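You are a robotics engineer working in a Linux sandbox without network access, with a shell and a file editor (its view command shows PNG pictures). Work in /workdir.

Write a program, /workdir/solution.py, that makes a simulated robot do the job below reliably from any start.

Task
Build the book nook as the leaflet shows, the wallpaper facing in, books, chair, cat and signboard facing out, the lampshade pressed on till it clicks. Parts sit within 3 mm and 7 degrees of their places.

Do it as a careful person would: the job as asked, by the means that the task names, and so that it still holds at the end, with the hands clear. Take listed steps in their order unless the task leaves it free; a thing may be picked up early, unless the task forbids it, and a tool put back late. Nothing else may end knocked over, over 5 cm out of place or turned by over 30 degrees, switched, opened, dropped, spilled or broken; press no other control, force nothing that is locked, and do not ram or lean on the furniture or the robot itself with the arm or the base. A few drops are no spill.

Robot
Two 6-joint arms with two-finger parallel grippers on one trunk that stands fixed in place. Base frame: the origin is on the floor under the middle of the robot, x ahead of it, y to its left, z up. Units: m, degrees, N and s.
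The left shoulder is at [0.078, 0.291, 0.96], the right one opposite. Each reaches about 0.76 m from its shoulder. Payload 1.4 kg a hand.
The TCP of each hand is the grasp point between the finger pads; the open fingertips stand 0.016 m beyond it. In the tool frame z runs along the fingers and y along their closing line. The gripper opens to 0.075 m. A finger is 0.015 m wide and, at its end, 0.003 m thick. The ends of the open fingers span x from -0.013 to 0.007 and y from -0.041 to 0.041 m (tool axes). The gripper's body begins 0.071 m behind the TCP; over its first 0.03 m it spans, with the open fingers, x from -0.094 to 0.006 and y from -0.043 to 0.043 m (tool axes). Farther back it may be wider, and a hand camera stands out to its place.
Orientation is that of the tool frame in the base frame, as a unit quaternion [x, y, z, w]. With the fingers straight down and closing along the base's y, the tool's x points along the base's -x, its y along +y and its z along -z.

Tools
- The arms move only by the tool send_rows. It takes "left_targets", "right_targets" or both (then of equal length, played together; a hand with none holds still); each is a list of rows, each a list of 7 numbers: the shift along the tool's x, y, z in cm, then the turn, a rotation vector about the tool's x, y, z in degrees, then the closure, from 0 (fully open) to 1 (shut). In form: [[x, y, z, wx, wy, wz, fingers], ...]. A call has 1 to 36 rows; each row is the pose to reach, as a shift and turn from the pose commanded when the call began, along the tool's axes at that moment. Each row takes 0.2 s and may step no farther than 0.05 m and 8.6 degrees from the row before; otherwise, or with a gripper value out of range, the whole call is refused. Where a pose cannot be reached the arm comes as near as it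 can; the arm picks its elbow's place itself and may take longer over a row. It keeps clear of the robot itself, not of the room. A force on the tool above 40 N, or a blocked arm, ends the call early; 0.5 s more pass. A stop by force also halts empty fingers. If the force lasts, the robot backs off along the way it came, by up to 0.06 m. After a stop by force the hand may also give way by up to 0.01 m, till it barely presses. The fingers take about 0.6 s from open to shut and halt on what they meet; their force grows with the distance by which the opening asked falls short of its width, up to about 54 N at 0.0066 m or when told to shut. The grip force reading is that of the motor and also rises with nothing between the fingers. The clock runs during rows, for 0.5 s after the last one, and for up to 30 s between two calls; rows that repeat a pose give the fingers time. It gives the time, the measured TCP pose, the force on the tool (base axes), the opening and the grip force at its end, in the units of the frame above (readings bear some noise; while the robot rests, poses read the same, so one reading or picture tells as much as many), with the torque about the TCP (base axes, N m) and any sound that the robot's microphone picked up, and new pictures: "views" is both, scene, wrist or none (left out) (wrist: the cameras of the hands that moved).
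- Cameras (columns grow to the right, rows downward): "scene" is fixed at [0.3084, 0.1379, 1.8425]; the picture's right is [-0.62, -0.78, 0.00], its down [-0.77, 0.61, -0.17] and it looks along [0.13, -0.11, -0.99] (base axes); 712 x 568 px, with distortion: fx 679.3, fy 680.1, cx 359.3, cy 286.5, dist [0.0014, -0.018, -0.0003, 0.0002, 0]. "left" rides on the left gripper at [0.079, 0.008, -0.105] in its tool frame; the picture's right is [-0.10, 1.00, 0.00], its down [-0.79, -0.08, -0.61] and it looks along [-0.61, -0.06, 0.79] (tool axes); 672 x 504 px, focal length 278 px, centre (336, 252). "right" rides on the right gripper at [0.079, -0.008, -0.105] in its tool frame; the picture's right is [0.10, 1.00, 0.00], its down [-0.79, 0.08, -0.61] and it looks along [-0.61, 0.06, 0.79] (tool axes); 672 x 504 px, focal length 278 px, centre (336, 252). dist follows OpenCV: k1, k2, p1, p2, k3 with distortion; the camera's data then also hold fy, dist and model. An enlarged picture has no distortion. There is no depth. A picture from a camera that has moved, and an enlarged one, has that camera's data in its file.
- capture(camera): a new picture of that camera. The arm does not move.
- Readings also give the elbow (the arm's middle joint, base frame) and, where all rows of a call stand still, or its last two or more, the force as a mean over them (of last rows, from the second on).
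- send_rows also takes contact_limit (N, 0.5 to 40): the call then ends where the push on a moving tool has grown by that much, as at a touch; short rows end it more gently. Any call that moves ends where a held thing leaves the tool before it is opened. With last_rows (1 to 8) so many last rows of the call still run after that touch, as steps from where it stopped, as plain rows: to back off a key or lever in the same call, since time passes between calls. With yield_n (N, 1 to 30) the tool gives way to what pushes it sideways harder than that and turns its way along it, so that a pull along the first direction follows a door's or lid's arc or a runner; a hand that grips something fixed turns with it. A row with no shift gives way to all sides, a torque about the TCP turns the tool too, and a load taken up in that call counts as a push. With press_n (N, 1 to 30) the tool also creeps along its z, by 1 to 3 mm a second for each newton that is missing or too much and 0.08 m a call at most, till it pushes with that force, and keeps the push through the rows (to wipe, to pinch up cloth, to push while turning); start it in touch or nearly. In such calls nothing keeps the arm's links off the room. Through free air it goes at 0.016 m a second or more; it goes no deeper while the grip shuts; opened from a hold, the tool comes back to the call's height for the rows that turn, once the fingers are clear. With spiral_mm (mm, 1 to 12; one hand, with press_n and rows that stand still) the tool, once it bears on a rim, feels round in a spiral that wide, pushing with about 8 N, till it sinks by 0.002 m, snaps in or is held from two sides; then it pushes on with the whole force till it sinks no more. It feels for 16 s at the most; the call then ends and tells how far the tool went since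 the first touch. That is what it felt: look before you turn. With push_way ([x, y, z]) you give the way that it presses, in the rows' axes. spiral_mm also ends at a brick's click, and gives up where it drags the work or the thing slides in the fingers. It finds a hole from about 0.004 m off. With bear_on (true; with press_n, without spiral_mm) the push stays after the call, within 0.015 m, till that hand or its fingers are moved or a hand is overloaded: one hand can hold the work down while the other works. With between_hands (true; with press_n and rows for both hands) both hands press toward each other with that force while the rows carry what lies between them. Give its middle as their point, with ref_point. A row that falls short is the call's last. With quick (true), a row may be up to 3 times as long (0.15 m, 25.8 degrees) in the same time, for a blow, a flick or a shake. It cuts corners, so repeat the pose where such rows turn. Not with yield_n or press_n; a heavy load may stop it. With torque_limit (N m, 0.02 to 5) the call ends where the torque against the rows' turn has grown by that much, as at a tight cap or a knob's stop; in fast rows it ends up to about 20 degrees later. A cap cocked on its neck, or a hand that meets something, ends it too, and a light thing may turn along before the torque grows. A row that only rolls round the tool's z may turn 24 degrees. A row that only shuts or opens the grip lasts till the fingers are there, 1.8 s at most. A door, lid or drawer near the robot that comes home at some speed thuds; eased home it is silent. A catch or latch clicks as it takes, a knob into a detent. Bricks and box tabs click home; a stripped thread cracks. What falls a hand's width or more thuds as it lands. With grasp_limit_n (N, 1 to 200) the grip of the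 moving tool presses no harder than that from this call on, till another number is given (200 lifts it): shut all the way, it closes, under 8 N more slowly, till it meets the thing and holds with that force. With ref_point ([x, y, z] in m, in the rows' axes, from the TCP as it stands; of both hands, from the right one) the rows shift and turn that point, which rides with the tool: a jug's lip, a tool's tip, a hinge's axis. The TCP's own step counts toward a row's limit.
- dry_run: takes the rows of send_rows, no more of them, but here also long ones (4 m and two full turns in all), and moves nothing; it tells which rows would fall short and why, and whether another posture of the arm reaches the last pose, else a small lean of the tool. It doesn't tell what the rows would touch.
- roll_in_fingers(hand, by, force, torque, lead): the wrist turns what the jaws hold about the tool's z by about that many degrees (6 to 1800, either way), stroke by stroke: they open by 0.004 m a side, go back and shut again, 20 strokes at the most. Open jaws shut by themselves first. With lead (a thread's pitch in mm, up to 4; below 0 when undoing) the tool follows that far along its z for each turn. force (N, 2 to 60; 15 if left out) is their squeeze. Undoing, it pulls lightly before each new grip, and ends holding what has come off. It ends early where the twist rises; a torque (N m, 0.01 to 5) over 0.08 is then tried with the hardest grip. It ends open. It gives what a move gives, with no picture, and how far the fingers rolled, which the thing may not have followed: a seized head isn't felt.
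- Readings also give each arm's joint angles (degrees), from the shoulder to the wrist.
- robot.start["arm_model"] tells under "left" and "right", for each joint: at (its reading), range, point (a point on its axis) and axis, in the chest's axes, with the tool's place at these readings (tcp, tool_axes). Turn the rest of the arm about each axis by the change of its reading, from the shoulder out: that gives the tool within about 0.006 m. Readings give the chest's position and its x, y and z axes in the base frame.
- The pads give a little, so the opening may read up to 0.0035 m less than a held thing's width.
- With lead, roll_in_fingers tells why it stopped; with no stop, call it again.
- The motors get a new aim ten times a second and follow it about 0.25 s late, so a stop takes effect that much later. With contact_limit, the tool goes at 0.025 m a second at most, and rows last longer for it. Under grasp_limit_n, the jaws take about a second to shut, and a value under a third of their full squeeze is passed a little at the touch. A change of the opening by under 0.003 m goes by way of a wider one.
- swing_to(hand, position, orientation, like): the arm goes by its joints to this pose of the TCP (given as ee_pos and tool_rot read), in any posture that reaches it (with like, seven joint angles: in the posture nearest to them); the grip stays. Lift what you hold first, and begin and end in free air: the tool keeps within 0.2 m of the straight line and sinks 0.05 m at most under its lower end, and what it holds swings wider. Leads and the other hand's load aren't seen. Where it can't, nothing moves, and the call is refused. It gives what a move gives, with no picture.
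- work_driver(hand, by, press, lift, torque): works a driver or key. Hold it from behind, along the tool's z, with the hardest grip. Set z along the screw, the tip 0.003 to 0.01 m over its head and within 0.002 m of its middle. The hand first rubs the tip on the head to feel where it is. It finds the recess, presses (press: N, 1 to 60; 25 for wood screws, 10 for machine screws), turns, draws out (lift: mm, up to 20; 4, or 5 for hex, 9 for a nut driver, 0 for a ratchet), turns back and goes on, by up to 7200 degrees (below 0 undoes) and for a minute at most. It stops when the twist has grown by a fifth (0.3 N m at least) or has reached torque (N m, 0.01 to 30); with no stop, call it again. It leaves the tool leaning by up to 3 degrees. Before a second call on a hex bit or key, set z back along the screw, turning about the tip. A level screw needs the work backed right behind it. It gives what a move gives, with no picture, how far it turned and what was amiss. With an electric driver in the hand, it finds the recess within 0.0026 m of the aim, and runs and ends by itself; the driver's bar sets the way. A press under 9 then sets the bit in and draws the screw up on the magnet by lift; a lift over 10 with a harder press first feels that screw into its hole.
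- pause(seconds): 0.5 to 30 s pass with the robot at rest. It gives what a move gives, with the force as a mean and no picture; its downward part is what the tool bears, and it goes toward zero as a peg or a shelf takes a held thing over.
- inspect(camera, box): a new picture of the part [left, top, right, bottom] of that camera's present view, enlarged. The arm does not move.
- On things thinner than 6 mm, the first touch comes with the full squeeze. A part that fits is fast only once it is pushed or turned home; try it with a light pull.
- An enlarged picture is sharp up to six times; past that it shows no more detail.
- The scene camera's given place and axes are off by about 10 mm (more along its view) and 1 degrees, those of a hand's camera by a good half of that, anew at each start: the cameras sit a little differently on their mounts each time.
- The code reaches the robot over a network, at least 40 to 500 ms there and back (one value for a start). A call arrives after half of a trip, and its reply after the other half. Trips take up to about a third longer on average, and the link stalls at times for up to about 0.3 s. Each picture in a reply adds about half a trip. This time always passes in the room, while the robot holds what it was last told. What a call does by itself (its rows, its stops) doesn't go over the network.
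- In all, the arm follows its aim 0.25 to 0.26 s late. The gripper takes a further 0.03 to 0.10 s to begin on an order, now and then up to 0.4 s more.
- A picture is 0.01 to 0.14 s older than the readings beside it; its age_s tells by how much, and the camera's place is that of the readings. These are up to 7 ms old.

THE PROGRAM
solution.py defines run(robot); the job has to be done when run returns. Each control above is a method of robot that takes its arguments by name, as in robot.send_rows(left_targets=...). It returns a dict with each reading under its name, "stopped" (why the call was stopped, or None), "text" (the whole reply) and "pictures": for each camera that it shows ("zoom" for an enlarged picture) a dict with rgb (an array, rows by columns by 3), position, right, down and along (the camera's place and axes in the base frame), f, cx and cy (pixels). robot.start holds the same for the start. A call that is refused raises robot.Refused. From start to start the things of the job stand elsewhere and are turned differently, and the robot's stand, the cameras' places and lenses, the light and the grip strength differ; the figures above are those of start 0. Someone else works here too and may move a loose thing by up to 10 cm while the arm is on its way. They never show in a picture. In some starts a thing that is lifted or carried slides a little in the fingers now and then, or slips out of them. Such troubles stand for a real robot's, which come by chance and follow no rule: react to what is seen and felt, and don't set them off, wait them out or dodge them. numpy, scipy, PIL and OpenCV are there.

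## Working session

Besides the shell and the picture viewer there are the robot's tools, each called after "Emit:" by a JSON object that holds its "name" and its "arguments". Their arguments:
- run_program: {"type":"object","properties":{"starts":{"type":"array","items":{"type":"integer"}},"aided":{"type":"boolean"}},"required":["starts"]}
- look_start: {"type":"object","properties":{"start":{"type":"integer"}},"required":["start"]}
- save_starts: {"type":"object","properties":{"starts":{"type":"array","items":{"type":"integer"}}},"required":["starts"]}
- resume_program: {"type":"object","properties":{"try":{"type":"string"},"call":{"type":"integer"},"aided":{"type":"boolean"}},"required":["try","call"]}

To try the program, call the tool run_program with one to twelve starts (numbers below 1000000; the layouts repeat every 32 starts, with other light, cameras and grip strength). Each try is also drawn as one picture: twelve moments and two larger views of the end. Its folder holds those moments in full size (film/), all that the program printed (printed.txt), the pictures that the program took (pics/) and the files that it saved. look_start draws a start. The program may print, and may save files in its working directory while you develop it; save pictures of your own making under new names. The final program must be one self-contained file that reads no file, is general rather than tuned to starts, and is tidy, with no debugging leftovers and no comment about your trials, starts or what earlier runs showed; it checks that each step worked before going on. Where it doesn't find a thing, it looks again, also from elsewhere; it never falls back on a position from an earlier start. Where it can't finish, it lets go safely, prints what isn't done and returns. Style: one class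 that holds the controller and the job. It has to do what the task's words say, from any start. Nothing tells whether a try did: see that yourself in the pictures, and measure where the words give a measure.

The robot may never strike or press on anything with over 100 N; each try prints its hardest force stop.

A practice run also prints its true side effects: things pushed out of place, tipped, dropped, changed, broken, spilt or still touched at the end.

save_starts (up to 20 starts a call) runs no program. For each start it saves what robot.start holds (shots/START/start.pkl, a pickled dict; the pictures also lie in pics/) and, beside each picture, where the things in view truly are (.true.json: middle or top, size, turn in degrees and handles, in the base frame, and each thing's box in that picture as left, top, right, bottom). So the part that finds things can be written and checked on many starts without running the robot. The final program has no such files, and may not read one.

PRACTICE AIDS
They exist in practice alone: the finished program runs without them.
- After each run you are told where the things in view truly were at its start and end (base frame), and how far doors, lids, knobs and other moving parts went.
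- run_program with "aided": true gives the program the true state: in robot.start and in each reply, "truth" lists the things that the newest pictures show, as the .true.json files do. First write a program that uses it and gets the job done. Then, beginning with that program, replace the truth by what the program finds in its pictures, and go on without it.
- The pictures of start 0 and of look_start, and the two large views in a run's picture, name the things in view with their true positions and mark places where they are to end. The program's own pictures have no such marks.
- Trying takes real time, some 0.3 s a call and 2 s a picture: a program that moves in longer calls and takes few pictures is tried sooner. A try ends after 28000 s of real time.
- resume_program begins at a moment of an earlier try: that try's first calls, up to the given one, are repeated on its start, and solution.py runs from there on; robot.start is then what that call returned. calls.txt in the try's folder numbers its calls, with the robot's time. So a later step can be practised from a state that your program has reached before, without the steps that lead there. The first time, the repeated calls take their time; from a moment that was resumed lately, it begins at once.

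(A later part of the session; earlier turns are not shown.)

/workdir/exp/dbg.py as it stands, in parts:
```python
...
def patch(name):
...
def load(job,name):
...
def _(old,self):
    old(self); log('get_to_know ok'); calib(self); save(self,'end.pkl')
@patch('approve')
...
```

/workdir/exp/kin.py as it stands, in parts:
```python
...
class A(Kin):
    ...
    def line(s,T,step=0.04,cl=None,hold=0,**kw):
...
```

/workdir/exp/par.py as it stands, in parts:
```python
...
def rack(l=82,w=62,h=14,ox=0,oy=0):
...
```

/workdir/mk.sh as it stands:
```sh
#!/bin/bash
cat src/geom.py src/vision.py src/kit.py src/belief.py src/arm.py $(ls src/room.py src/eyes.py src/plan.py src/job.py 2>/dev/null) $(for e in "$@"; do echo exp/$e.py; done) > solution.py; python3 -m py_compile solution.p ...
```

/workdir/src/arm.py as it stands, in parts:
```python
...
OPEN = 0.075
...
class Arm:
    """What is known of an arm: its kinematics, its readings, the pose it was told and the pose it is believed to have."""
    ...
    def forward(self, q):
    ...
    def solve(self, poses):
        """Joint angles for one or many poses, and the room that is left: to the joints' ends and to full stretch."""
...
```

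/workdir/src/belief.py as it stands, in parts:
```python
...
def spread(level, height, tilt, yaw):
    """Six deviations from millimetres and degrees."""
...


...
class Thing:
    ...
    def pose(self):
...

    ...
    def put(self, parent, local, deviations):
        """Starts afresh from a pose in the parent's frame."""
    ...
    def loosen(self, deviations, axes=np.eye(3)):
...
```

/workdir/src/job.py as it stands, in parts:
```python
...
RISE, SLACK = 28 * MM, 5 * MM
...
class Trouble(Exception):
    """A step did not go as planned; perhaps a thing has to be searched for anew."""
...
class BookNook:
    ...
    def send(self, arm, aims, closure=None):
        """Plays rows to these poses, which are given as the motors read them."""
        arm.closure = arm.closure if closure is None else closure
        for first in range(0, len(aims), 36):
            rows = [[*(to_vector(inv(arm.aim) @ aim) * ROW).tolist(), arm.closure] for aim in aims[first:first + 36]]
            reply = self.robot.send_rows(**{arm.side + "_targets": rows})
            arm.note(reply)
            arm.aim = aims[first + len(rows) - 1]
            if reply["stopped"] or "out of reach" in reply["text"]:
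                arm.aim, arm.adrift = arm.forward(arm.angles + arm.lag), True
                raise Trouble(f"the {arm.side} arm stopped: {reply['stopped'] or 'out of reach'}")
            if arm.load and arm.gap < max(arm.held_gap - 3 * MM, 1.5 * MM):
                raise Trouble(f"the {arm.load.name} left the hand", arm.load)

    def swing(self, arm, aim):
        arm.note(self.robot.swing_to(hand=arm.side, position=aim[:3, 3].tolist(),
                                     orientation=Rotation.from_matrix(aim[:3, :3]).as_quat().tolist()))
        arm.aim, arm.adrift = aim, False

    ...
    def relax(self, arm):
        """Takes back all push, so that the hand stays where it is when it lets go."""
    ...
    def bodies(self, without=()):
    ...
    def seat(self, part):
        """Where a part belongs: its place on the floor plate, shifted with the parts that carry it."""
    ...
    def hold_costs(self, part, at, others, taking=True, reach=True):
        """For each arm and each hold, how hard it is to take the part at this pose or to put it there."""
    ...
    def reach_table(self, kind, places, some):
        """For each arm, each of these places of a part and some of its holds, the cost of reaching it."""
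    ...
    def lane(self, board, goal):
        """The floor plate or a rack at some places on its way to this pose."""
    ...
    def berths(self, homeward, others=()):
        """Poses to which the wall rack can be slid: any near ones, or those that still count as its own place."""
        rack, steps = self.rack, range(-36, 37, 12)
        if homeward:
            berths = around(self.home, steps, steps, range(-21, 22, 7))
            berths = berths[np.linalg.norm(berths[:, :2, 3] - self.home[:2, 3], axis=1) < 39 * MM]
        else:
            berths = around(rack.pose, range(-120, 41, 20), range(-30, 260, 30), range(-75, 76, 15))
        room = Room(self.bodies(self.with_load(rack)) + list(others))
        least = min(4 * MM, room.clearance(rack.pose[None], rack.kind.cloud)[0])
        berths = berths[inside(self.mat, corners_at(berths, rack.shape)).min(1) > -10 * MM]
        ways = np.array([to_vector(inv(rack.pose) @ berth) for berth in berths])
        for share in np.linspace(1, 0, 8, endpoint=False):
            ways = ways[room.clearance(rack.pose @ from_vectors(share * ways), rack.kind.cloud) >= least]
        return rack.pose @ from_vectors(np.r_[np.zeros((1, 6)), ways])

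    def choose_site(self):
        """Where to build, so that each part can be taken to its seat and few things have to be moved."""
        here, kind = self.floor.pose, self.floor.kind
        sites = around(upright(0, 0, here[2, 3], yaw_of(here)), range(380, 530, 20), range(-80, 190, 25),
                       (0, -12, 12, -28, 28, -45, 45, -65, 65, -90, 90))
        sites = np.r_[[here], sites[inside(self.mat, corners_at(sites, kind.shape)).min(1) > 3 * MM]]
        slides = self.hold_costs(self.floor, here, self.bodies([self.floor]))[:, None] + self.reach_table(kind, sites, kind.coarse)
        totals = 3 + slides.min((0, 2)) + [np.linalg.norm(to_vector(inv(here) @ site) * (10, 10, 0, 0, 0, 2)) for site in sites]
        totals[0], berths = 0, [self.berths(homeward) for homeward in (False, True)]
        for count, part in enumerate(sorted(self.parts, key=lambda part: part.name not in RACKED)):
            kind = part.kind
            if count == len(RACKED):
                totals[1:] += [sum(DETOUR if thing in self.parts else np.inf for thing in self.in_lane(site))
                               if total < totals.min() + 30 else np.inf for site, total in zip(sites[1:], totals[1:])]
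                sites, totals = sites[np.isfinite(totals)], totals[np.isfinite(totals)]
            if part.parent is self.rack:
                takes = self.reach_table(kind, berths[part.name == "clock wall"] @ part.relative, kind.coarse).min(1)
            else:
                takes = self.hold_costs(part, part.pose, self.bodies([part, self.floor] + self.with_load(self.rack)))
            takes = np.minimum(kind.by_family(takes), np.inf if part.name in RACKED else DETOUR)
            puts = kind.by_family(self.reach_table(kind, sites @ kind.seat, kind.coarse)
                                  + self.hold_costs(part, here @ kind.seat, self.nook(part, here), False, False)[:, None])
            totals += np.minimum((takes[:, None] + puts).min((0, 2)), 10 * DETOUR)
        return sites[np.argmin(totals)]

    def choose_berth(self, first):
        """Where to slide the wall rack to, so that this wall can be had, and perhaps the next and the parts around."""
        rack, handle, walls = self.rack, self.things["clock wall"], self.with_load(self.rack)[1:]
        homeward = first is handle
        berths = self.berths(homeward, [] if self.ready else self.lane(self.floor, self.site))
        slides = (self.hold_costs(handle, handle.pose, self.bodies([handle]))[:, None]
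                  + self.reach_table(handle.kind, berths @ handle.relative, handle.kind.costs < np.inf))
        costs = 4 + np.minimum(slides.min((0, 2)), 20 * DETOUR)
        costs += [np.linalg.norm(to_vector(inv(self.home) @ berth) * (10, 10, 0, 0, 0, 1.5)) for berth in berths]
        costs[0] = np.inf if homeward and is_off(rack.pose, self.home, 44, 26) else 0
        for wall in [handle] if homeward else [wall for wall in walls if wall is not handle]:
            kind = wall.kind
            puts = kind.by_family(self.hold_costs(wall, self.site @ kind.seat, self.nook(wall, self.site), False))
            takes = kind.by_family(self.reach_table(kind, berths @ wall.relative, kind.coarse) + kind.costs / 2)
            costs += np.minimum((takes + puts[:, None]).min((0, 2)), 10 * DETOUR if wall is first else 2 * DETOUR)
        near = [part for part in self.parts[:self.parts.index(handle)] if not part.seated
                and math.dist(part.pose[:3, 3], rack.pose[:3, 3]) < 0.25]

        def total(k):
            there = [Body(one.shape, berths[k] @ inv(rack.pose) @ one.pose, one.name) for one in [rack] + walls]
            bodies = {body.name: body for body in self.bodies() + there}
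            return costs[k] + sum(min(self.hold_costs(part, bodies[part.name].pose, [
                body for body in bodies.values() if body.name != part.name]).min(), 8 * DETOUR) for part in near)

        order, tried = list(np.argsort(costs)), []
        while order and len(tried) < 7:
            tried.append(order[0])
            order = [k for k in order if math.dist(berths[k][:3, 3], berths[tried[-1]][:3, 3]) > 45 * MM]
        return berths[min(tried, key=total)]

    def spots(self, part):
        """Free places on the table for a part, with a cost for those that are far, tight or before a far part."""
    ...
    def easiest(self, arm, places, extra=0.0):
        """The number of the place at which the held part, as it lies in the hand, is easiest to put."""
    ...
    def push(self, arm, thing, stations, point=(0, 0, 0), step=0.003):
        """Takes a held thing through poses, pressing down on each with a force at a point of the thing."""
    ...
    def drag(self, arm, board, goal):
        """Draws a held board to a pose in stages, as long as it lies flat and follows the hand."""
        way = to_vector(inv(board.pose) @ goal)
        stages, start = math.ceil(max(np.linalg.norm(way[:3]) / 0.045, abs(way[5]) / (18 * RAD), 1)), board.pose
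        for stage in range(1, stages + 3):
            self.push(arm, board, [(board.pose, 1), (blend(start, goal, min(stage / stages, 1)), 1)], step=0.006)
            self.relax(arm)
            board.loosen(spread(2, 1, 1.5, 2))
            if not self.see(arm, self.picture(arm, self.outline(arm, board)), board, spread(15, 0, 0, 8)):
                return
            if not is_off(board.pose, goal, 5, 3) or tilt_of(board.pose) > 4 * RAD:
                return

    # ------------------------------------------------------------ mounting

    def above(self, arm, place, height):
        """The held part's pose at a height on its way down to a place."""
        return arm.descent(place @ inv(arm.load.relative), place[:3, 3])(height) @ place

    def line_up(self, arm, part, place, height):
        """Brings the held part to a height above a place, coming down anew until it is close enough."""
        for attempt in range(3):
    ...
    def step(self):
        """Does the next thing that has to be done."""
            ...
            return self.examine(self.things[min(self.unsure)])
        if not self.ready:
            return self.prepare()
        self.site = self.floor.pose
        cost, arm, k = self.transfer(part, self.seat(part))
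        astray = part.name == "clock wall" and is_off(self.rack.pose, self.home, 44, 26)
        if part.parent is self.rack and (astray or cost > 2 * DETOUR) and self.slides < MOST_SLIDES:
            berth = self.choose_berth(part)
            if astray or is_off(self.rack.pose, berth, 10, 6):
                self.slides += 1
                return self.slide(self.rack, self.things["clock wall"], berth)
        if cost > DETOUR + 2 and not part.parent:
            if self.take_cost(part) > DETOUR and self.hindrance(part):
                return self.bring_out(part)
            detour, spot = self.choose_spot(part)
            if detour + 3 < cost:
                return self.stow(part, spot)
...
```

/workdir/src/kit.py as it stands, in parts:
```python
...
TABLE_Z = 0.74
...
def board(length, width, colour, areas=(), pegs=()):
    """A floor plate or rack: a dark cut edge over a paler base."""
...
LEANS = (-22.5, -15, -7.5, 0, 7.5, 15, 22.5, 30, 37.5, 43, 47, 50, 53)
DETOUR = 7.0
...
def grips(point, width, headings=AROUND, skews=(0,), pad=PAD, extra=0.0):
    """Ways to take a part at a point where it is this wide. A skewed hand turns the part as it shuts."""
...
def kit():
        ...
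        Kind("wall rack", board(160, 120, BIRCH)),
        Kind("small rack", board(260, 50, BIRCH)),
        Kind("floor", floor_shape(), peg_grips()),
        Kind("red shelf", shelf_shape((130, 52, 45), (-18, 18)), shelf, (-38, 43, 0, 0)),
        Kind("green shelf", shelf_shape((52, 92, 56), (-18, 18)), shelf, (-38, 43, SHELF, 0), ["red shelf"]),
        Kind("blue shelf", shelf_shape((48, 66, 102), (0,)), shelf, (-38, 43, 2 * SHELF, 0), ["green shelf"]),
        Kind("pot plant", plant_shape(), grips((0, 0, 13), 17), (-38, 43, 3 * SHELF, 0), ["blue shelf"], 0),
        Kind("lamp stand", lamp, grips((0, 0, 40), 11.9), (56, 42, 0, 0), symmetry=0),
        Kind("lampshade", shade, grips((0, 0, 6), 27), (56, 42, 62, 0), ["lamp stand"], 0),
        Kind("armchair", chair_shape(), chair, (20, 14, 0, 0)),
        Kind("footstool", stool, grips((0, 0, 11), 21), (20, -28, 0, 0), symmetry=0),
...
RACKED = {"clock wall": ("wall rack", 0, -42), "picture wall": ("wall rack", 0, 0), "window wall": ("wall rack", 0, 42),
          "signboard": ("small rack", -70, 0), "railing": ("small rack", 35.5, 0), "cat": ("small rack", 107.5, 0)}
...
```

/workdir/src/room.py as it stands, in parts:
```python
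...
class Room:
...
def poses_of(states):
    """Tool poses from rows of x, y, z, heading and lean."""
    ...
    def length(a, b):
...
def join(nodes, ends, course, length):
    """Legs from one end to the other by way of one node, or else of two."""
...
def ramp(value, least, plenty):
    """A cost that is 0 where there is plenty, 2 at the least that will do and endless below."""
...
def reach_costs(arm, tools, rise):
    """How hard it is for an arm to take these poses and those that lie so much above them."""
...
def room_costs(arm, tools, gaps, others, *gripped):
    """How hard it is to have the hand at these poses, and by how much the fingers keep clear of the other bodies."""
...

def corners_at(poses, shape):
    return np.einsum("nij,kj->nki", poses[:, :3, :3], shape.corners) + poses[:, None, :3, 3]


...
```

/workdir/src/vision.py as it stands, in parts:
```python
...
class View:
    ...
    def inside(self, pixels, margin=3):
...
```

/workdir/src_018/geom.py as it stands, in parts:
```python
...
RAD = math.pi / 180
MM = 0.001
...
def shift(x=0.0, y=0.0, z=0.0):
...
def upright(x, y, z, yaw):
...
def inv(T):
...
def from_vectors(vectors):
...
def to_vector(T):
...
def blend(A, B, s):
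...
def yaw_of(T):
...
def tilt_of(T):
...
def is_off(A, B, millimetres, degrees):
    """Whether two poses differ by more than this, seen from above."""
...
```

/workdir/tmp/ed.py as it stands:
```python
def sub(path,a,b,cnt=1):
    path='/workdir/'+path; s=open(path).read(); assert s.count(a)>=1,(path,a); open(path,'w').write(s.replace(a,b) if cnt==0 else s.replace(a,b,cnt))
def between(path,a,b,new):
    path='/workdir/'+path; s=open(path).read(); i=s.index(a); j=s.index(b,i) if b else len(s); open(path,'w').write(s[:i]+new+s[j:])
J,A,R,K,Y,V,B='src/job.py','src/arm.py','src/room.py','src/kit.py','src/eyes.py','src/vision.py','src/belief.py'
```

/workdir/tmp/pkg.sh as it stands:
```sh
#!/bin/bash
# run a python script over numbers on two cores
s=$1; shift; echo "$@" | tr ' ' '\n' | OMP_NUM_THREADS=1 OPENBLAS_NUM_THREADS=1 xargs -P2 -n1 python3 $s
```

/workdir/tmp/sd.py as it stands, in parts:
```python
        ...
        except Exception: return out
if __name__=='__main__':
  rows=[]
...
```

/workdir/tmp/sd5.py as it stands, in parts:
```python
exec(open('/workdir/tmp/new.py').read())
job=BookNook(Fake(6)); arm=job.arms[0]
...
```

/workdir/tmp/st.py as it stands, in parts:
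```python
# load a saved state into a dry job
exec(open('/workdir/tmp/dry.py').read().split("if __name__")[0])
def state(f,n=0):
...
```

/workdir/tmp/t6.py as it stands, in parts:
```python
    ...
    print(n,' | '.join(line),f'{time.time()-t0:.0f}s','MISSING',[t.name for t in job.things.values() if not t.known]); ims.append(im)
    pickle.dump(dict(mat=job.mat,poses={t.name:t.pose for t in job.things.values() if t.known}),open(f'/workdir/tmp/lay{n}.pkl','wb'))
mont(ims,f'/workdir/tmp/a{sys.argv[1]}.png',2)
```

```bash
cd /workdir && cat > tmp/e.py <<'EOF'
exec(open('/workdir/tmp/ed.py').read())
between(J,'''            if reply["stopped"] or "out of reach" in reply["text"]:''','''    def swing(self''','''            halted = reply["stopped"] or "out of reach" in reply["text"] and "out of reach"
            if halted:
                arm.aim, arm.adrift = arm.forward(arm.angles + arm.lag), True
            if arm.load and arm.gap < max(arm.held_gap - 3 * MM, 1.5 * MM):
                raise Trouble(f"the {arm.load.name} left the hand", arm.load)
            if halted:
                raise Trouble(f"the {arm.side} arm stopped: {halted}")

''')
between(J,'''        """Draws a held board to a pose in stages''','''    # ------------------------------------------------------------ mounting''','''        """Draws a held board to a pose in stages, as long as its handle stays upright."""
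        start, way = board.pose, to_vector(inv(board.pose) @ goal)
        stages = math.ceil(max(np.linalg.norm(way[:3]) / 0.045, abs(way[5]) / (18 * RAD), 1))
        for stage in range(1, stages + 3):
            self.push(arm, board, [(board.pose, 1), (blend(start, goal, min(stage / stages, 1)), 1)], step=0.006)
            self.relax(arm)
            board.loosen(spread(2, 1, 1.5, 2))
            view = self.picture(arm, self.outline(arm, board, arm.load))
            if not all(self.see(arm, view, thing, spread(15, 0, 4, 8)) for thing in dict.fromkeys((board, arm.load))):
                return
            if not is_off(board.pose, goal, 5, 3) or tilt_of(arm.load.pose) > 5 * RAD:
                return

''')
sub(R,'''def corners_at(''','''def drag_costs(start, goals):
    """How hard it is to draw a rack to these poses by a wall in it, which gives way to a pull along its length."""
    x, y, *_, angle = np.array([to_vector(inv(start) @ goal) for goal in goals]).T
    along = np.maximum(np.abs(x), np.abs(x * np.cos(angle) + y * np.sin(angle)))
    return ramp(-along / np.linalg.norm([x, y, 0.09 * angle + 1e-9], axis=0), -0.65, -0.3)


def corners_at(''')
sub(J,'''        berths = berths[inside(self.mat, corners_at(berths, rack.shape)).min(1) > -10 * MM]
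''','''        berths = berths[(inside(self.mat, corners_at(berths, rack.shape)).min(1) > -10 * MM) & (drag_costs(rack.pose, berths) < np.inf)]
''')
sub(J,'''        ways = np.array([to_vector(inv(rack.pose) @ berth) for berth in berths])
''','''        ways = np.array([to_vector(inv(rack.pose) @ berth) for berth in berths]).reshape(-1, 6)
''')
sub(J,'costs = 4 + np.minimum(slides.min((0, 2)), 20 * DETOUR)','costs = DETOUR + np.minimum(slides.min((0, 2)), 20 * DETOUR) + drag_costs(rack.pose, berths)')
sub(J,'totals = 3 + slides.min((0, 2))','totals = 5 + slides.min((0, 2))')
sub(J,'''                takes = self.reach_table(kind, berths[part.name == "clock wall"] @ part.relative, kind.coarse).min(1)
''','''                takes = self.reach_table(kind, berths[part.name == "clock wall"] @ part.relative, kind.coarse)
                takes = np.minimum(takes[:, 0], 3 + takes.min(1))
''')
EOF
python3 tmp/e.py
cat > tmp/dry.py <<'EOF'
# kinematic dry run of the plan with perfect sight
exec(open('/workdir/tmp/new.py').read())
class Kin:
    class Refused(Exception): pass
    def __init__(s,n): s.start=pickle.load(open(f'/workdir/shots/{n if os.path.exists(f"/workdir/shots/{n}") else 0}/start.pkl','rb')); s.t=0
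Arm.bend=lambda *a:np.zeros(6); Arm.learn_lag=lambda *a:None
class Dry(BookNook):
    def send(s,arm,aims,closure=None):
        arm.closure=arm.closure if closure is None else closure
        arm.aim=aims[-1]; arm.angles=arm.solve(arm.aim)[0]; arm.snapped=arm.load is not None and arm.load.name=='lampshade' and abs(arm.load.pose[2,3]-.817)<.002; s.robot.t+=.2*len(aims)+.7
        arm.gap=max(OPEN*(1-arm.closure),getattr(arm,'width',0) if arm.closure==1 else 0)
    def picture(s,*a,**k): s.pics+=1
    def outline(s,*a): pass
    def see(s,*a,**k): return True
    def take(s,arm,thing,k):
        g=thing.kind.grips[k]; arm.width=g.width; c=s.hold_costs(thing,thing.pose,s.bodies([thing]))[s.arms.index(arm),k]
        s.line.append(f'{thing.name[:8]} {arm.side[0]} l{LEANS[k%len(LEANS)]:.0f} c{c:.1f}'+(f' sk{g.skew}' if g.skew else '')); super().take(arm,thing,k)
    def square_up(s,arm,thing,grip):
        g=SimpleNamespace(**dict(vars(grip),skew=0)); super().square_up(arm,thing,g)
    def mount(s,arm,part):
        at=s.seat(part)@part.kind.turns; tool=at[s.easiest(arm,at)]@inv(part.relative)
        s.line[-1]+=f'+{reach_costs(arm,tool[None],RISE)[0]:.1f}+{room_costs(arm,tool[None],np.array([arm.gap+.008]),s.bodies([part]))[0][0]:.1f}'; super().mount(arm,part)
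    def set_down(s,arm,spots,c): s.line[-1]+=f' STOW{spots[0,:2,3]}'; super().set_down(arm,spots,c)
    def slide(s,b,h,goal): a=b.pose; super().slide(b,h,goal); s.line[-1]+=f' SLIDE{a[:2,3]}{yaw_of(a)/RAD:.0f}>{goal[:2,3]}{yaw_of(goal)/RAD:.0f} d{drag_costs(a,[goal])[0]:.1f}'
def layout(n):
    fs=sorted(glob.glob(f'/workdir/runs/*_start{n}/end.pkl'))
    for f in fs[::-1]:
        L=pickle.load(open(f,'rb'))['layout']
        if len(L['poses'])==23 and 'get_to_know ok' in open(f[:-7]+'log.txt').read(): return L
    L=pickle.load(open(f'/workdir/tmp/lay{n}.pkl','rb')); return L
def setup(n,L):
    job=Dry(Kin(n)); job.pics=0; job.line=[]; job.mat=L['mat']
    for name,T in L['poses'].items():
        if name in RACKED: r,x,y=RACKED[name]; job.things[name].put(job.things[r],shift(x*MM,y*MM),spread(1,1,1,1))
        else: job.things[name].put(None,upright(*T[:2,3],TABLE_Z-job.things[name].shape.low[2],yaw_of(T)),spread(1,1,1,1))
    for arm in job.arms: arm.friction*=0; job.send(arm,[poses_of(arm.rest)])
    return job
def dry(n,L):
    job=setup(n,L); t0=time.time()
    try:
        for _ in range(60):
            if all(p.seated for p in job.parts): break
            job.step()
        r='ok'
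    except Trouble as e: r='FAIL '+str(e)
    return job,f'{n} {r} sim {job.robot.t:.0f}s pics {job.pics} cpu {time.time()-t0:.0f}s'
if __name__=='__main__':
    for n in map(int,sys.argv[1:]):
        job,r=dry(n,layout(n)); print(r,'\n   ',' | '.join(l for l in job.line if os.environ.get('ALL') or any(w in l for w in('SLIDE','STOW','wall','beam','sign'))),flush=True)
EOF
time tmp/pkg.sh tmp/dry.py 32 33 34 35 36 37 38 39 40 41 42 43
```

```text
33 ok sim 637s pics 176 cpu 44s 
    clock wa l l38 c9.6 sk13 SLIDE[0.61 0.22]-91>[0.59 0.25]-31 d0.0 | front be l l8 c0.2 STOW[0.37 0.19] | back bea l l15 c0.2 STOW[0.52 0.4 ] | floor r l30 c0.5 SLIDE[ 0.58 -0.02]-174>[ 0.42 -0.03]-84 dinf | green sh r l47 c3.2 sk13 STOW[ 0.61 -0.35] | armchair r l15 c0.0 STOW[ 0.55 -0.23] | clock wa l l22 c0.7 SLIDE[0.59 0.25]-31>[0.57 0.24]-98 d0.0 | signboar l l15 c0.3+0.1+0.0
32 ok sim 681s pics 172 cpu 48s 
    clock wa l l0 c0.8 SLIDE[0.57 0.32]-101>[0.55 0.32]-56 d0.0 | front be l l15 c0.2 STOW[0.55 0.49] | floor l l15 c0.2 SLIDE[0.56 0.12]-87>[0.5  0.12]-87 d0.0 | teapot l l38 c0.9 STOW[0.37 0.22] | red shel l l53 c9.7 sk-26 STOW[0.46 0.55] | clock wa l l8 c0.2 SLIDE[0.55 0.32]-56>[0.55 0.32]-101 d0.0 | back bea r l8 c3.2 STOW[0.37 0.07] | signboar l l8 c0.3+0.4+0.0
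34 FAIL the window wall is out of reach sim 432s pics 124 cpu 36s 
    clock wa l l38 c1.4 SLIDE[0.62 0.31]-71>[0.62 0.31]-26 d0.0 | front be l l8 c0.2 STOW[0.43 0.55] | back bea l l8 c0.2 STOW[0.37 0.19] | floor l l15 c0.2 SLIDE[0.55 0.09]-90>[0.44 0.02]-155 dinf | green sh r l43 c1.0 STOW[ 0.61 -0.29] | teapot r l22 c0.3 STOW[ 0.46 -0.14]
35 ok sim 674s pics 153 cpu 44s 
    back bea r l15 c0.1 STOW[ 0.55 -0.23] | floor l l8 c0.2 SLIDE[0.48 0.1 ]179>[0.42 0.04]179 dinf | front be r l8 c1.2 STOW[0.28 0.07] | armchair r l8 c0.0 STOW[ 0.37 -0.17] | signboar l l8 c0.3+0.1+0.0
37 FAIL the floor cannot be found sim 2s pics 0 cpu 0s 
    
36 ok sim 630s pics 160 cpu 32s 
    clock wa l l8 c0.1 SLIDE[0.5  0.33]17>[0.48 0.33]77 d0.0 | back bea l l15 c0.3 STOW[0.52 0.49] | floor l l8 c0.4 SLIDE[0.5  0.08]110>[0.4  0.04]20 d1.4 | clock wa l l8 c0.3 SLIDE[0.48 0.33]77>[0.5  0.33]17 d0.0 | signboar l l15 c0.3+0.3+0.0
39 FAIL the floor cannot be found sim 2s pics 0 cpu 0s 
    
38 ok sim 664s pics 168 cpu 28s 
    clock wa l l22 c0.5 SLIDE[0.58 0.41]-66>[0.58 0.38]-6 d0.0 | front be l l22 c0.4 STOW[0.46 0.67] | back bea l l30 c0.6 STOW[0.58 0.58] | floor l l15 c0.3 SLIDE[0.57 0.14]-102>[0.44 0.17]-102 d0.0 | red shel r l38 c0.8 STOW[ 0.37 -0.02] | clock wa l l22 c0.1 SLIDE[0.58 0.38]-6>[0.56 0.4 ]-66 d0.0 | signboar l l15 c0.3+0.3+0.0
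40 ok sim 710s pics 175 cpu 39s 
    clock wa l l15 c0.5 SLIDE[0.54 0.37]-90>[0.56 0.43]-15 d0.4 | front be l l15 c1.4 STOW[0.46 0.61] | floor l l15 c0.3 SLIDE[0.56 0.12]-95>[0.52 0.12]-83 d0.0 | armchair r l15 c0.2 STOW[ 0.43 -0.23] | teapot r l43 c0.9 STOW[ 0.43 -0.02] | clock wa l l15 c0.1 SLIDE[0.56 0.43]-15>[0.53 0.39]-90 d0.1 | back bea l l0 c0.4 STOW[0.4  0.01] | signboar l l15 c0.3+0.2+0.0
42 FAIL the green shelf cannot be found sim 2s pics 0 cpu 0s 
    
41 ok sim 547s pics 150 cpu 35s 
    front be l l8 c0.2 STOW[0.52 0.4 ] | floor l l15 c0.3 SLIDE[0.51 0.06]-86>[0.44 0.07]-98 d0.0 | green sh l l38 c7.7 sk26 STOW[0.55 0.49] | signboar l l8 c0.3+0.2+0.0
43 ok sim 706s pics 170 cpu 37s 
    clock wa l l15 c0.4 SLIDE[0.54 0.31]-95>[0.54 0.4 ]-20 d1.5 | front be l l15 c0.3 STOW[0.46 0.61] | back bea l l22 c1.5 STOW[0.52 0.58] | floor l l15 c0.2 SLIDE[0.55 0.11]-92>[0.44 0.12]-104 d0.0 | armchair l l43 c4.3 sk-13 STOW[0.61 0.01] | clock wa l l15 c0.1 SLIDE[0.54 0.4 ]-20>[0.53 0.34]-95 d0.2 | signboar l l15 c0.4+0.5+0.0
real	3m20.906s
user	5m44.615s
sys	0m16.301s
```

```bash
cd /workdir && cat > tmp/t.py <<'EOF'
src=open('/workdir/tmp/dry.py').read(); exec(src[:src.index("if __name__")])
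job,r=dry(34,layout(34)); print(r)
w=job.things['window wall']; k=w.kind
print('rack',job.rack.pose[:2,3],yaw_of(job.rack.pose)/RAD,'wall',w.pose[:2,3],'floor',job.floor.pose[:2,3],yaw_of(job.floor.pose)/RAD)
t=job.hold_costs(w,w.pose,job.bodies([w])); p=job.hold_costs(w,job.seat(w),job.bodies([w]),False)
tr=np.array([reach_costs(a,w.pose@k.holds,RISE) for a in job.arms]); pr=np.array([reach_costs(a,job.seat(w)@k.holds,RISE) for a in job.arms])
for i in range(len(k.holds)):
    if np.isfinite(tr[0,i]) or np.isfinite(pr[0,i]): print(k.grips[i].point*1e3,k.grips[i].heading,LEANS[i%len(LEANS)],'take',round(tr[0,i],1),round(t[0,i],1),'put',round(pr[0,i],1),round(p[0,i],1))
exec(open('/workdir/tmp/st.py').read().split("exec(open('/workdir/tmp/new.py').read())")[-1]) if 0 else None
EOF
python3 tmp/t.py; cat tmp/st.py
```

```text
34 FAIL the window wall is out of reach sim 432s pics 124 cpu 32s
rack [0.62 0.31] -26.19641360173898 wall [0.64 0.34] floor [0.44 0.02] -154.79468452496798
[  0.   0. 107.] 0 -22.5 take inf inf put 0.4 1.5
[  0.   0. 107.] 0 -15 take inf inf put 0.8 1.4
[  0.   0. 107.] 0 -7.5 take inf inf put 3.7 4.0
[  0.   0. 107.] 0 37.5 take 0.2 0.7 put inf inf
[  0.   0. 107.] 0 43 take 0.2 1.1 put inf inf
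[  0.   0. 107.] 0 47 take 0.2 1.4 put inf inf
[  0.   0. 107.] 0 50 take 0.2 2.3 put inf inf
[  0.   0. 107.] 0 53 take 0.2 2.5 put inf inf
[  0.   0. 107.] 180 30 take inf inf put 1.1 1.4
[  0.   0. 107.] 180 37.5 take inf inf put 0.4 1.0
[  0.   0. 107.] 180 43 take inf inf put 0.4 1.2
[  0.   0. 107.] 180 47 take inf inf put 0.4 1.5
[  0.   0. 107.] 180 50 take inf inf put 0.4 1.7
[  0.   0. 107.] 180 53 take inf inf put 0.4 2.0
[-25.   0. 107.] 0 -22.5 take inf inf put 0.8 inf
[-25.   0. 107.] 0 -15 take inf inf put 1.8 inf
[-25.   0. 107.] 0 30 take 0.4 0.9 put inf inf
[-25.   0. 107.] 0 37.5 take 0.2 1.0 put inf inf
[-25.   0. 107.] 0 43 take 0.2 1.2 put inf inf
[-25.   0. 107.] 0 47 take 0.2 1.4 put inf inf
[-25.   0. 107.] 0 50 take 0.2 1.6 put inf inf
[-25.   0. 107.] 0 53 take 0.2 1.9 put inf inf
[-25.   0. 107.] 180 30 take inf inf put 1.9 inf
[-25.   0. 107.] 180 37.5 take inf inf put 0.7 inf
[-25.   0. 107.] 180 43 take inf inf put 0.4 inf
[-25.   0. 107.] 180 47 take inf inf put 0.4 inf
[-25.   0. 107.] 180 50 take inf inf put 0.4 inf
[-25.   0. 107.] 180 53 take inf inf put 0.4 inf
[ 25.   0. 107.] 0 -22.5 take inf inf put 0.4 1.6
[ 25.   0. 107.] 0 -15 take inf inf put 0.4 1.3
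[ 25.   0. 107.] 0 -7.5 take inf inf put 2.0 2.5
[ 25.   0. 107.] 0 37.5 take 1.2 1.9 put inf inf
[ 25.   0. 107.] 0 43 take 0.2 1.3 put inf inf
[ 25.   0. 107.] 0 47 take 0.2 1.5 put inf inf
[ 25.   0. 107.] 0 50 take 0.2 1.7 put inf inf
[ 25.   0. 107.] 0 53 take 0.2 2.7 put inf inf
[ 25.   0. 107.] 180 22.5 take inf inf put 2.3 2.6
[ 25.   0. 107.] 180 30 take inf inf put 0.7 1.2
[ 25.   0. 107.] 180 37.5 take inf inf put 0.4 1.2
[ 25.   0. 107.] 180 43 take inf inf put 0.4 1.4
[ 25.   0. 107.] 180 47 take inf inf put 0.4 1.7
[ 25.   0. 107.] 180 50 take inf inf put 0.4 1.9
[ 25.   0. 107.] 180 53 take inf inf put 0.5 2.2
# load a saved state into a dry job
exec(open('/workdir/tmp/dry.py').read().split("if __name__")[0])
def state(f,n=0):
    job=Dry(Kin(n)); job.pics=0; job.line=[]
    S=pickle.load(open(f,'rb')); job.belief.blocks,job.belief.mean,job.belief.covariance=S['b']; par=dict(job.things,**{a.side:a for a in job.arms})
    for n,(p,l,s) in S['things'].items(): t=job.things[n]; t.parent=par.get(p); t.local=l; t.seated=s
    for a,d in zip(job.arms,S['arms']): vars(a).update(d); a.load=job.things.get(a.load); a.friction=a.friction*0; a.lag=a.lag*0
    job.scene.lens.given,job.scene.balance=S['scene']; vars(job).update(S['extra']); return job
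def top(job,out='/workdir/tmp/a.png'):
    im=np.full((650,1200,3),255,np.uint8); P=lambda p:np.int32(np.c_[(0.7-p[:,1])*1000,(0.85-p[:,0])*1000])
    cv2.polylines(im,[P(job.mat)],True,(0,160,0))
    for t in job.things.values():
        if t.known: o=P(footprint(t.body)); cv2.polylines(im,[o],True,(0,0,0)); cv2.putText(im,t.name[:9],tuple(o.mean(0).astype(int)),0,.35,(0,0,200))
    cv2.imwrite(out,im); return im
```

```bash
cd /workdir && cat > tmp/e.py <<'EOF'
exec(open('/workdir/tmp/ed.py').read())
sub(J,'''"""Poses to which the wall rack can be slid: any near ones, or those that still count as its own place."""
        rack, steps = self.rack, range(-36, 37, 12)''','''"""The wall rack's pose and those to which it can be slid, anywhere near or back to its own place, with the costs."""
        rack, handle, steps = self.rack, self.things["clock wall"], range(-36, 37, 12)''')
sub(J,'''        return rack.pose @ from_vectors(np.r_[np.zeros((1, 6)), ways])
''','''        berths = rack.pose @ from_vectors(np.r_[np.zeros((1, 6)), ways])
        grasps = (self.hold_costs(handle, handle.pose, self.bodies([handle]))[:, None]
                  + self.reach_table(handle.kind, berths @ handle.relative, handle.kind.costs < np.inf))
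        costs = DETOUR + np.minimum(grasps.min((0, 2)), 20 * DETOUR) + drag_costs(rack.pose, berths)
        costs[0] = 5 * DETOUR if homeward and is_off(rack.pose, self.home, 44, 26) else 0
        return berths, costs
''')
between(J,'''        berths = self.berths(homeward, [] if self.ready''','''        for wall in [handle] if homeward''','''        berths, costs = self.berths(homeward, [] if self.ready else self.lane(self.floor, self.site))
        costs[1:] += [np.linalg.norm(to_vector(inv(self.home) @ berth) * (10, 10, 0, 0, 0, 1.5)) for berth in berths[1:]]
''')
between(J,'''                takes = self.reach_table(kind, berths[part.name''','''            else:
                takes = self.hold_costs(part, part.pose, self.bodies([part, self.floor]''','''                places, costs = berths[part.name == "clock wall"]
                takes = (self.reach_table(kind, places @ part.relative, kind.coarse) + costs[:, None] / 2).min(1)
''')
sub(J,'''            if astray or is_off(self.rack.pose, berth, 10, 6):''','''            if is_off(self.rack.pose, berth, 10, 6):''')
EOF
python3 tmp/e.py; sed -i "s/for w in('SLIDE','STOW','wall','beam','sign')/for w in('SLIDE','STOW','window','picture','clock','bea','front')/" tmp/dry.py; time tmp/pkg.sh tmp/dry.py 34 33 38 43 | cut -c1-900
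```

```text
34 ok sim 639s pics 176 cpu 32s 
    clock wa l l38 c1.4 SLIDE[0.62 0.31]-71>[0.62 0.34]4 d0.0 | front be l l8 c0.2 STOW[0.43 0.55] | back bea l l8 c0.2 STOW[0.37 0.25] | floor l l15 c0.2 SLIDE[0.55 0.09]-90>[0.4  0.02]-90 d0.3 | armchair r l0 c0.4 STOW[ 0.4  -0.29] | window w l l30 c0.3+0.3+0.0 | picture  l l30 c0.3+0.2+0.0 | clock wa l l30 c0.3 SLIDE[0.62 0.34]4>[0.62 0.31]-57 d0.0 | clock wa l l30 c9.1 sk13 SLIDE[0.62 0.31]-57>[0.59 0.31]-92 d0.0 | clock wa l l15 c2.0+0.2+0.0 | back bea l l15 c0.3+0.2+1.1 | front be l l8 c0.0+0.1+0.0
33 ok sim 637s pics 176 cpu 32s 
    clock wa l l38 c9.6 sk13 SLIDE[0.61 0.22]-91>[0.59 0.25]-31 d0.0 | front be l l8 c0.2 STOW[0.37 0.19] | back bea l l15 c0.2 STOW[0.52 0.4 ] | floor r l30 c0.5 SLIDE[ 0.58 -0.02]-174>[ 0.42 -0.03]-84 dinf | green sh r l47 c3.2 sk13 STOW[ 0.61 -0.35] | armchair r l15 c0.0 STOW[ 0.55 -0.23] | window w l l30 c0.4+0.2+0.0 | picture  l l22 c0.3+0.2+0.0 | clock wa l l22 c0.7 SLIDE[0.59 0.25]-31>[0.57 0.24]-98 d0.0 | clock wa l l38 c2.4+0.8+0.0 | back bea l l30 c0.3+0.2+1.1 | front be l l15 c0.3+0.1+0.0
38 ok sim 664s pics 168 cpu 27s 
    clock wa l l22 c0.5 SLIDE[0.58 0.41]-66>[0.58 0.38]-6 d0.0 | front be l l22 c0.4 STOW[0.46 0.67] | back bea l l30 c0.6 STOW[0.58 0.58] | floor l l15 c0.3 SLIDE[0.57 0.14]-102>[0.44 0.17]-102 d0.0 | red shel r l38 c0.8 STOW[ 0.37 -0.02] | window w l l22 c0.3+0.3+0.0 | picture  l l22 c0.2+0.0+0.0 | clock wa l l22 c0.1 SLIDE[0.58 0.38]-6>[0.56 0.4 ]-66 d0.0 | clock wa l l0 c0.5+0.1+0.0 | back bea l l30 c0.3+0.5+1.1 | front be l l22 c0.1+0.3+0.0
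43 ok sim 706s pics 170 cpu 31s 
    clock wa l l15 c0.4 SLIDE[0.54 0.31]-95>[0.54 0.4 ]-20 d1.5 | front be l l15 c0.3 STOW[0.46 0.61] | back bea l l22 c1.5 STOW[0.52 0.58] | floor l l15 c0.2 SLIDE[0.55 0.11]-92>[0.44 0.12]-104 d0.0 | armchair l l43 c4.3 sk-13 STOW[0.61 0.01] | window w l l22 c0.3+0.4+0.0 | picture  l l15 c0.1+0.0+0.0 | clock wa l l15 c0.1 SLIDE[0.54 0.4 ]-20>[0.53 0.34]-95 d0.2 | clock wa l l8 c0.3+0.1+0.0 | back bea l l22 c0.1+0.5+1.1 | front be l l15 c0.0+0.3+0.0
real	1m5.331s
user	1m59.153s
sys	0m6.684s
```

```bash
cd /workdir && cat > exp/e13.py <<'EOF'
MOST_TROUBLES=2
@patch('get_to_know')
def _(old,self):
    old(self); self.parts=self.parts[11:]; self.unsure=set()
EOF
./mk.sh dbg e13
```

```text
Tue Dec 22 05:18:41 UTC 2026
```

Emit:
{"name": "run_program", "arguments": {"starts": [33,38,43,36]}}

```text
start 33: the program crashed; ended at 500 s after 225 calls; force stops 0; side effects: none; picture: runs/025_start33/film.png
truly, at the start (base frame, m): model floor middle [0.587, -0.024, 0.75], turned -175.0 degrees; model bookshelf middle [0.547, -0.266, 0.757], turned 98.0 degrees; model bookshelf middle [0.644, -0.391, 0.757], turned -79.0 degrees; model bookshelf middle [0.425, -0.265, 0.757], turned 107.0 degrees; model armchair middle [0.542, -0.163, 0.761], turned 114.0 degrees; model pot plant middle [0.559, -0.369, 0.752], turned 11.0 degrees; model lamp stand middle [0.443, -0.183, 0.773], turned -131.0 degrees; model footstool middle [0.391, -0.207, 0.747], turned -74.0 degrees; model table leg middle [0.427, -0.412, 0.754], turned -176.0 degrees; model table disc middle [0.42, -0.359, 0.747], turned -32.0 degrees; model teapot middle [0.49, -0.347, 0.748], turned -160.0 degrees; model window wall middle [0.659, 0.217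, 0.809], turned -92.0 degrees; model picture wall middle [0.617, 0.218, 0.813], turned -92.0 degrees; model clock wall middle [0.575, 0.22, 0.813], turned -92.0 degrees; model signboard middle [0.452, 0.286, 0.762], turned -80.0 degrees; model railing middle [0.471, 0.182, 0.762], turned -80.0 degrees
truly, at the end (base frame, m): model floor middle [0.514, -0.013, 0.75], turned -176.0 degrees; model bookshelf middle [0.547, -0.266, 0.757], turned 98.0 degrees; model bookshelf middle [0.644, -0.391, 0.757], turned -79.0 degrees; model bookshelf middle [0.425, -0.265, 0.757], turned 107.0 degrees; model armchair middle [0.542, -0.163, 0.761], turned 114.0 degrees; model pot plant middle [0.559, -0.369, 0.752], turned 11.0 degrees; model lamp stand middle [0.443, -0.183, 0.773], turned -131.0 degrees; model footstool middle [0.391, -0.207, 0.747], turned -74.0 degrees; model table leg middle [0.427, -0.412, 0.754], turned -176.0 degrees; model table disc middle [0.42, -0.359, 0.747], turned -32.0 degrees; model teapot middle [0.49, -0.347, 0.748], turned -160.0 degrees; model window wall middle [0.632, 0.197, 0.809], turned -138.0 degrees; model picture wall middle [0.6, 0.231, 0.814], turned -138.0 degrees; model clock wall middle [0.573, 0.263, 0.814], turned -138.0 degrees; model signboard middle [0.452, 0.286, 0.762], turned -79.0 degrees; model railing middle [0.472, 0.044, 0.763], turned -176.0 degrees
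Trouble: the wall rack is not where it was
Trouble: the wall rack is not where it was
Trouble: the wall rack is not where it was
Trouble: the wall rack is not where it was
Trouble: the wall rack is not where it was
Not done: window wall, picture wall, clock wall, back beam, front beam, signboard.
Traceback (most recent call last):
  File "solution.py", line 2421, in run
    job=J[0]; save(job,'last.pkl'); log('END',f't{clock()} c{NCALL[0]} p{NPIC[0]} cpu{time.process_time():.0f}',[p.name for p in job.parts if not p.seated]); print('seated',sum(p.seated for p in job.parts))
              ~~~~^^^^^^^^^^^^^^^^
  File "solution.py", line 2387, in save
    pickle.dump(S,open(name,'wb'))
    ~~~~~~~~~~~^^^^^^^^^^^^^^^^^^^
_pickle.PicklingError: Can't pickle <class '<run_path>.Thing'>: import of module '<run_path>' failed

start 38: the program ran to its end; ended at 441 s after 194 calls; force stops 0; side effects: none; picture: runs/025_start38/film.png
truly, at the start (base frame, m): model floor middle [0.569, 0.15, 0.75], turned -101.0 degrees; model bookshelf middle [0.657, -0.154, 0.757], turned -16.0 degrees; model bookshelf middle [0.676, 0.003, 0.757], turned 145.0 degrees; model bookshelf middle [0.571, -0.003, 0.757], turned 8.0 degrees; model armchair middle [0.527, -0.144, 0.761], turned -106.0 degrees; model pot plant middle [0.693, 0.159, 0.752], turned 43.0 degrees; model lamp stand middle [0.49, 0.005, 0.773], turned -150.0 degrees; model footstool middle [0.384, -0.152, 0.747], turned 35.0 degrees; model table leg middle [0.445, -0.223, 0.754], turned -63.0 degrees; model table disc middle [0.435, 0.002, 0.747], turned 84.0 degrees; model teapot middle [0.469, -0.084, 0.748], turned -158.0 degrees; model window wall middle [0.612, 0.435, 0.809], turned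 -65.0 degrees; model picture wall middle [0.574, 0.417, 0.813], turned -65.0 degrees; model clock wall middle [0.536, 0.399, 0.813], turned -65.0 degrees; model signboard middle [0.432, 0.516, 0.762], turned -88.0 degrees; model railing middle [0.435, 0.41, 0.762], turned -88.0 degrees
truly, at the end (base frame, m): model floor middle [0.436, 0.178, 0.75], turned -102.0 degrees; model bookshelf middle [0.657, -0.154, 0.757], turned -16.0 degrees; model bookshelf middle [0.676, 0.003, 0.757], turned 145.0 degrees; model bookshelf middle [0.571, -0.003, 0.757], turned 8.0 degrees; model armchair middle [0.527, -0.144, 0.761], turned -106.0 degrees; model pot plant middle [0.693, 0.159, 0.752], turned 43.0 degrees; model lamp stand middle [0.49, 0.005, 0.773], turned -150.0 degrees; model footstool middle [0.384, -0.152, 0.747], turned 35.0 degrees; model table leg middle [0.445, -0.223, 0.754], turned -63.0 degrees; model table disc middle [0.435, 0.002, 0.747], turned 84.0 degrees; model teapot middle [0.469, -0.084, 0.748], turned -158.0 degrees; model window wall middle [0.4, -0.069, 0.804], turned -59.0 degrees; model picture wall middle [0.574, 0.376, 0.813], turned 8.0 degrees; model clock wall middle [0.58, 0.339, 0.814], turned 9.0 degrees; model signboard middle [0.431, 0.516, 0.762], turned -88.0 degrees; model railing middle [0.37, 0.153, 0.763], turned -102.0 degrees
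Trouble: the wall rack is not where it was
Trouble: the left arm stopped: out of reach
Trouble: the left arm stopped: out of reach
Not done: window wall, picture wall, clock wall, back beam, front beam, signboard.
seated 2

start 43: the program ran to its end; ended at 360 s after 188 calls; force stops 0; side effects: nook window on the floor; picture: runs/025_start43/film.png
truly, at the start (base frame, m): model floor middle [0.553, 0.11, 0.75], turned -91.0 degrees; model bookshelf middle [0.672, 0.285, 0.757], turned 95.0 degrees; model bookshelf middle [0.683, 0.176, 0.757], turned -116.0 degrees; model bookshelf middle [0.519, -0.17, 0.757], turned 102.0 degrees; model armchair middle [0.682, 0.065, 0.761], turned -6.0 degrees; model pot plant middle [0.455, 0.004, 0.752], turned -7.0 degrees; model lamp stand middle [0.592, -0.198, 0.773], turned 28.0 degrees; model footstool middle [0.499, -0.256, 0.747], turned -55.0 degrees; model table leg middle [0.456, -0.096, 0.754], turned -116.0 degrees; model table disc middle [0.431, -0.044, 0.747], turned 89.0 degrees; model teapot middle [0.464, -0.192, 0.748], turned -57.0 degrees; model window wall middle [0.582, 0.301, 0.809], turned -95.0 degrees; model picture wall middle [0.54, 0.305, 0.813], turned -95.0 degrees; model clock wall middle [0.498, 0.309, 0.813], turned -95.0 degrees; model signboard middle [0.393, 0.448, 0.762], turned -89.0 degrees; model railing middle [0.394, 0.342, 0.762], turned -89.0 degrees
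truly, at the end (base frame, m): model floor middle [0.441, 0.12, 0.75], turned -92.0 degrees; model bookshelf middle [0.672, 0.285, 0.757], turned 95.0 degrees; model bookshelf middle [0.683, 0.176, 0.757], turned -116.0 degrees; model bookshelf middle [0.519, -0.17, 0.757], turned 102.0 degrees; model armchair middle [0.682, 0.065, 0.761], turned -6.0 degrees; model pot plant middle [0.455, 0.004, 0.752], turned -7.0 degrees; model lamp stand middle [0.592, -0.198, 0.773], turned 28.0 degrees; model footstool middle [0.499, -0.256, 0.747], turned -55.0 degrees; model table leg middle [0.456, -0.096, 0.754], turned -116.0 degrees; model table disc middle [0.431, -0.044, 0.747], turned 89.0 degrees; model teapot middle [0.464, -0.192, 0.748], turned -57.0 degrees; model window wall middle [0.24, -0.077, 0.456], turned -90.0 degrees; model picture wall middle [0.545, 0.336, 0.813], turned -37.0 degrees; model clock wall middle [0.519, 0.302, 0.813], turned -37.0 degrees; model signboard middle [0.392, 0.448, 0.762], turned -90.0 degrees; model railing middle [0.38, 0.085, 0.763], turned -92.0 degrees
Trouble: the left arm stopped: out of reach
Trouble: the left arm stopped: out of reach
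Trouble: the left arm stopped: out of reach
Trouble: the window wall is not where it was
Not done: window wall, picture wall, clock wall, back beam, front beam, signboard.
seated 2

start 36: the program ran to its end; ended at 138 s after 53 calls; force stops 0; side effects: none; picture: runs/025_start36/film.png
truly, at the start (base frame, m): model floor middle [0.509, 0.075, 0.75], turned 109.0 degrees; model bookshelf middle [0.435, -0.165, 0.757], turned -148.0 degrees; model bookshelf middle [0.288, -0.178, 0.757], turned 178.0 degrees; model bookshelf middle [0.481, -0.264, 0.757], turned -134.0 degrees; model armchair middle [0.396, -0.293, 0.761], turned 157.0 degrees; model pot plant middle [0.383, -0.093, 0.752], turned 161.0 degrees; model lamp stand middle [0.339, -0.115, 0.773], turned -132.0 degrees; model footstool middle [0.346, -0.18, 0.747], turned -49.0 degrees; model table leg middle [0.551, -0.135, 0.754], turned -72.0 degrees; model table disc middle [0.549, -0.255, 0.747], turned 58.0 degrees; model teapot middle [0.473, -0.075, 0.748], turned 120.0 degrees; model window wall middle [0.544, 0.304, 0.809], turned -74.0 degrees; model picture wall middle [0.504, 0.293, 0.813], turned -74.0 degrees; model clock wall middle [0.464, 0.281, 0.813], turned -74.0 degrees; model signboard middle [0.37, 0.4, 0.762], turned -94.0 degrees; model railing middle [0.363, 0.295, 0.762], turned -94.0 degrees
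truly, at the end (base frame, m): model floor middle [0.509, 0.075, 0.75], turned 109.0 degrees; model bookshelf middle [0.435, -0.165, 0.757], turned -148.0 degrees; model bookshelf middle [0.288, -0.178, 0.757], turned 178.0 degrees; model bookshelf middle [0.481, -0.264, 0.757], turned -134.0 degrees; model armchair middle [0.396, -0.293, 0.761], turned 157.0 degrees; model pot plant middle [0.383, -0.093, 0.752], turned 161.0 degrees; model lamp stand middle [0.339, -0.115, 0.773], turned -132.0 degrees; model footstool middle [0.346, -0.18, 0.747], turned -49.0 degrees; model table leg middle [0.551, -0.135, 0.754], turned -72.0 degrees; model table disc middle [0.549, -0.255, 0.747], turned 58.0 degrees; model teapot middle [0.473, -0.075, 0.748], turned 120.0 degrees; model window wall middle [0.544, 0.304, 0.809], turned -74.0 degrees; model picture wall middle [0.504, 0.293, 0.813], turned -74.0 degrees; model clock wall middle [0.464, 0.281, 0.813], turned -74.0 degrees; model signboard middle [0.37, 0.4, 0.762], turned -94.0 degrees; model railing middle [0.363, 0.295, 0.762], turned -94.0 degrees
Trouble: the railing is out of reach
Trouble: the railing is out of reach
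Trouble: the railing is out of reach
Not done: railing, cat, window wall, picture wall, clock wall, back beam, front beam, signboard.
seated 0
```

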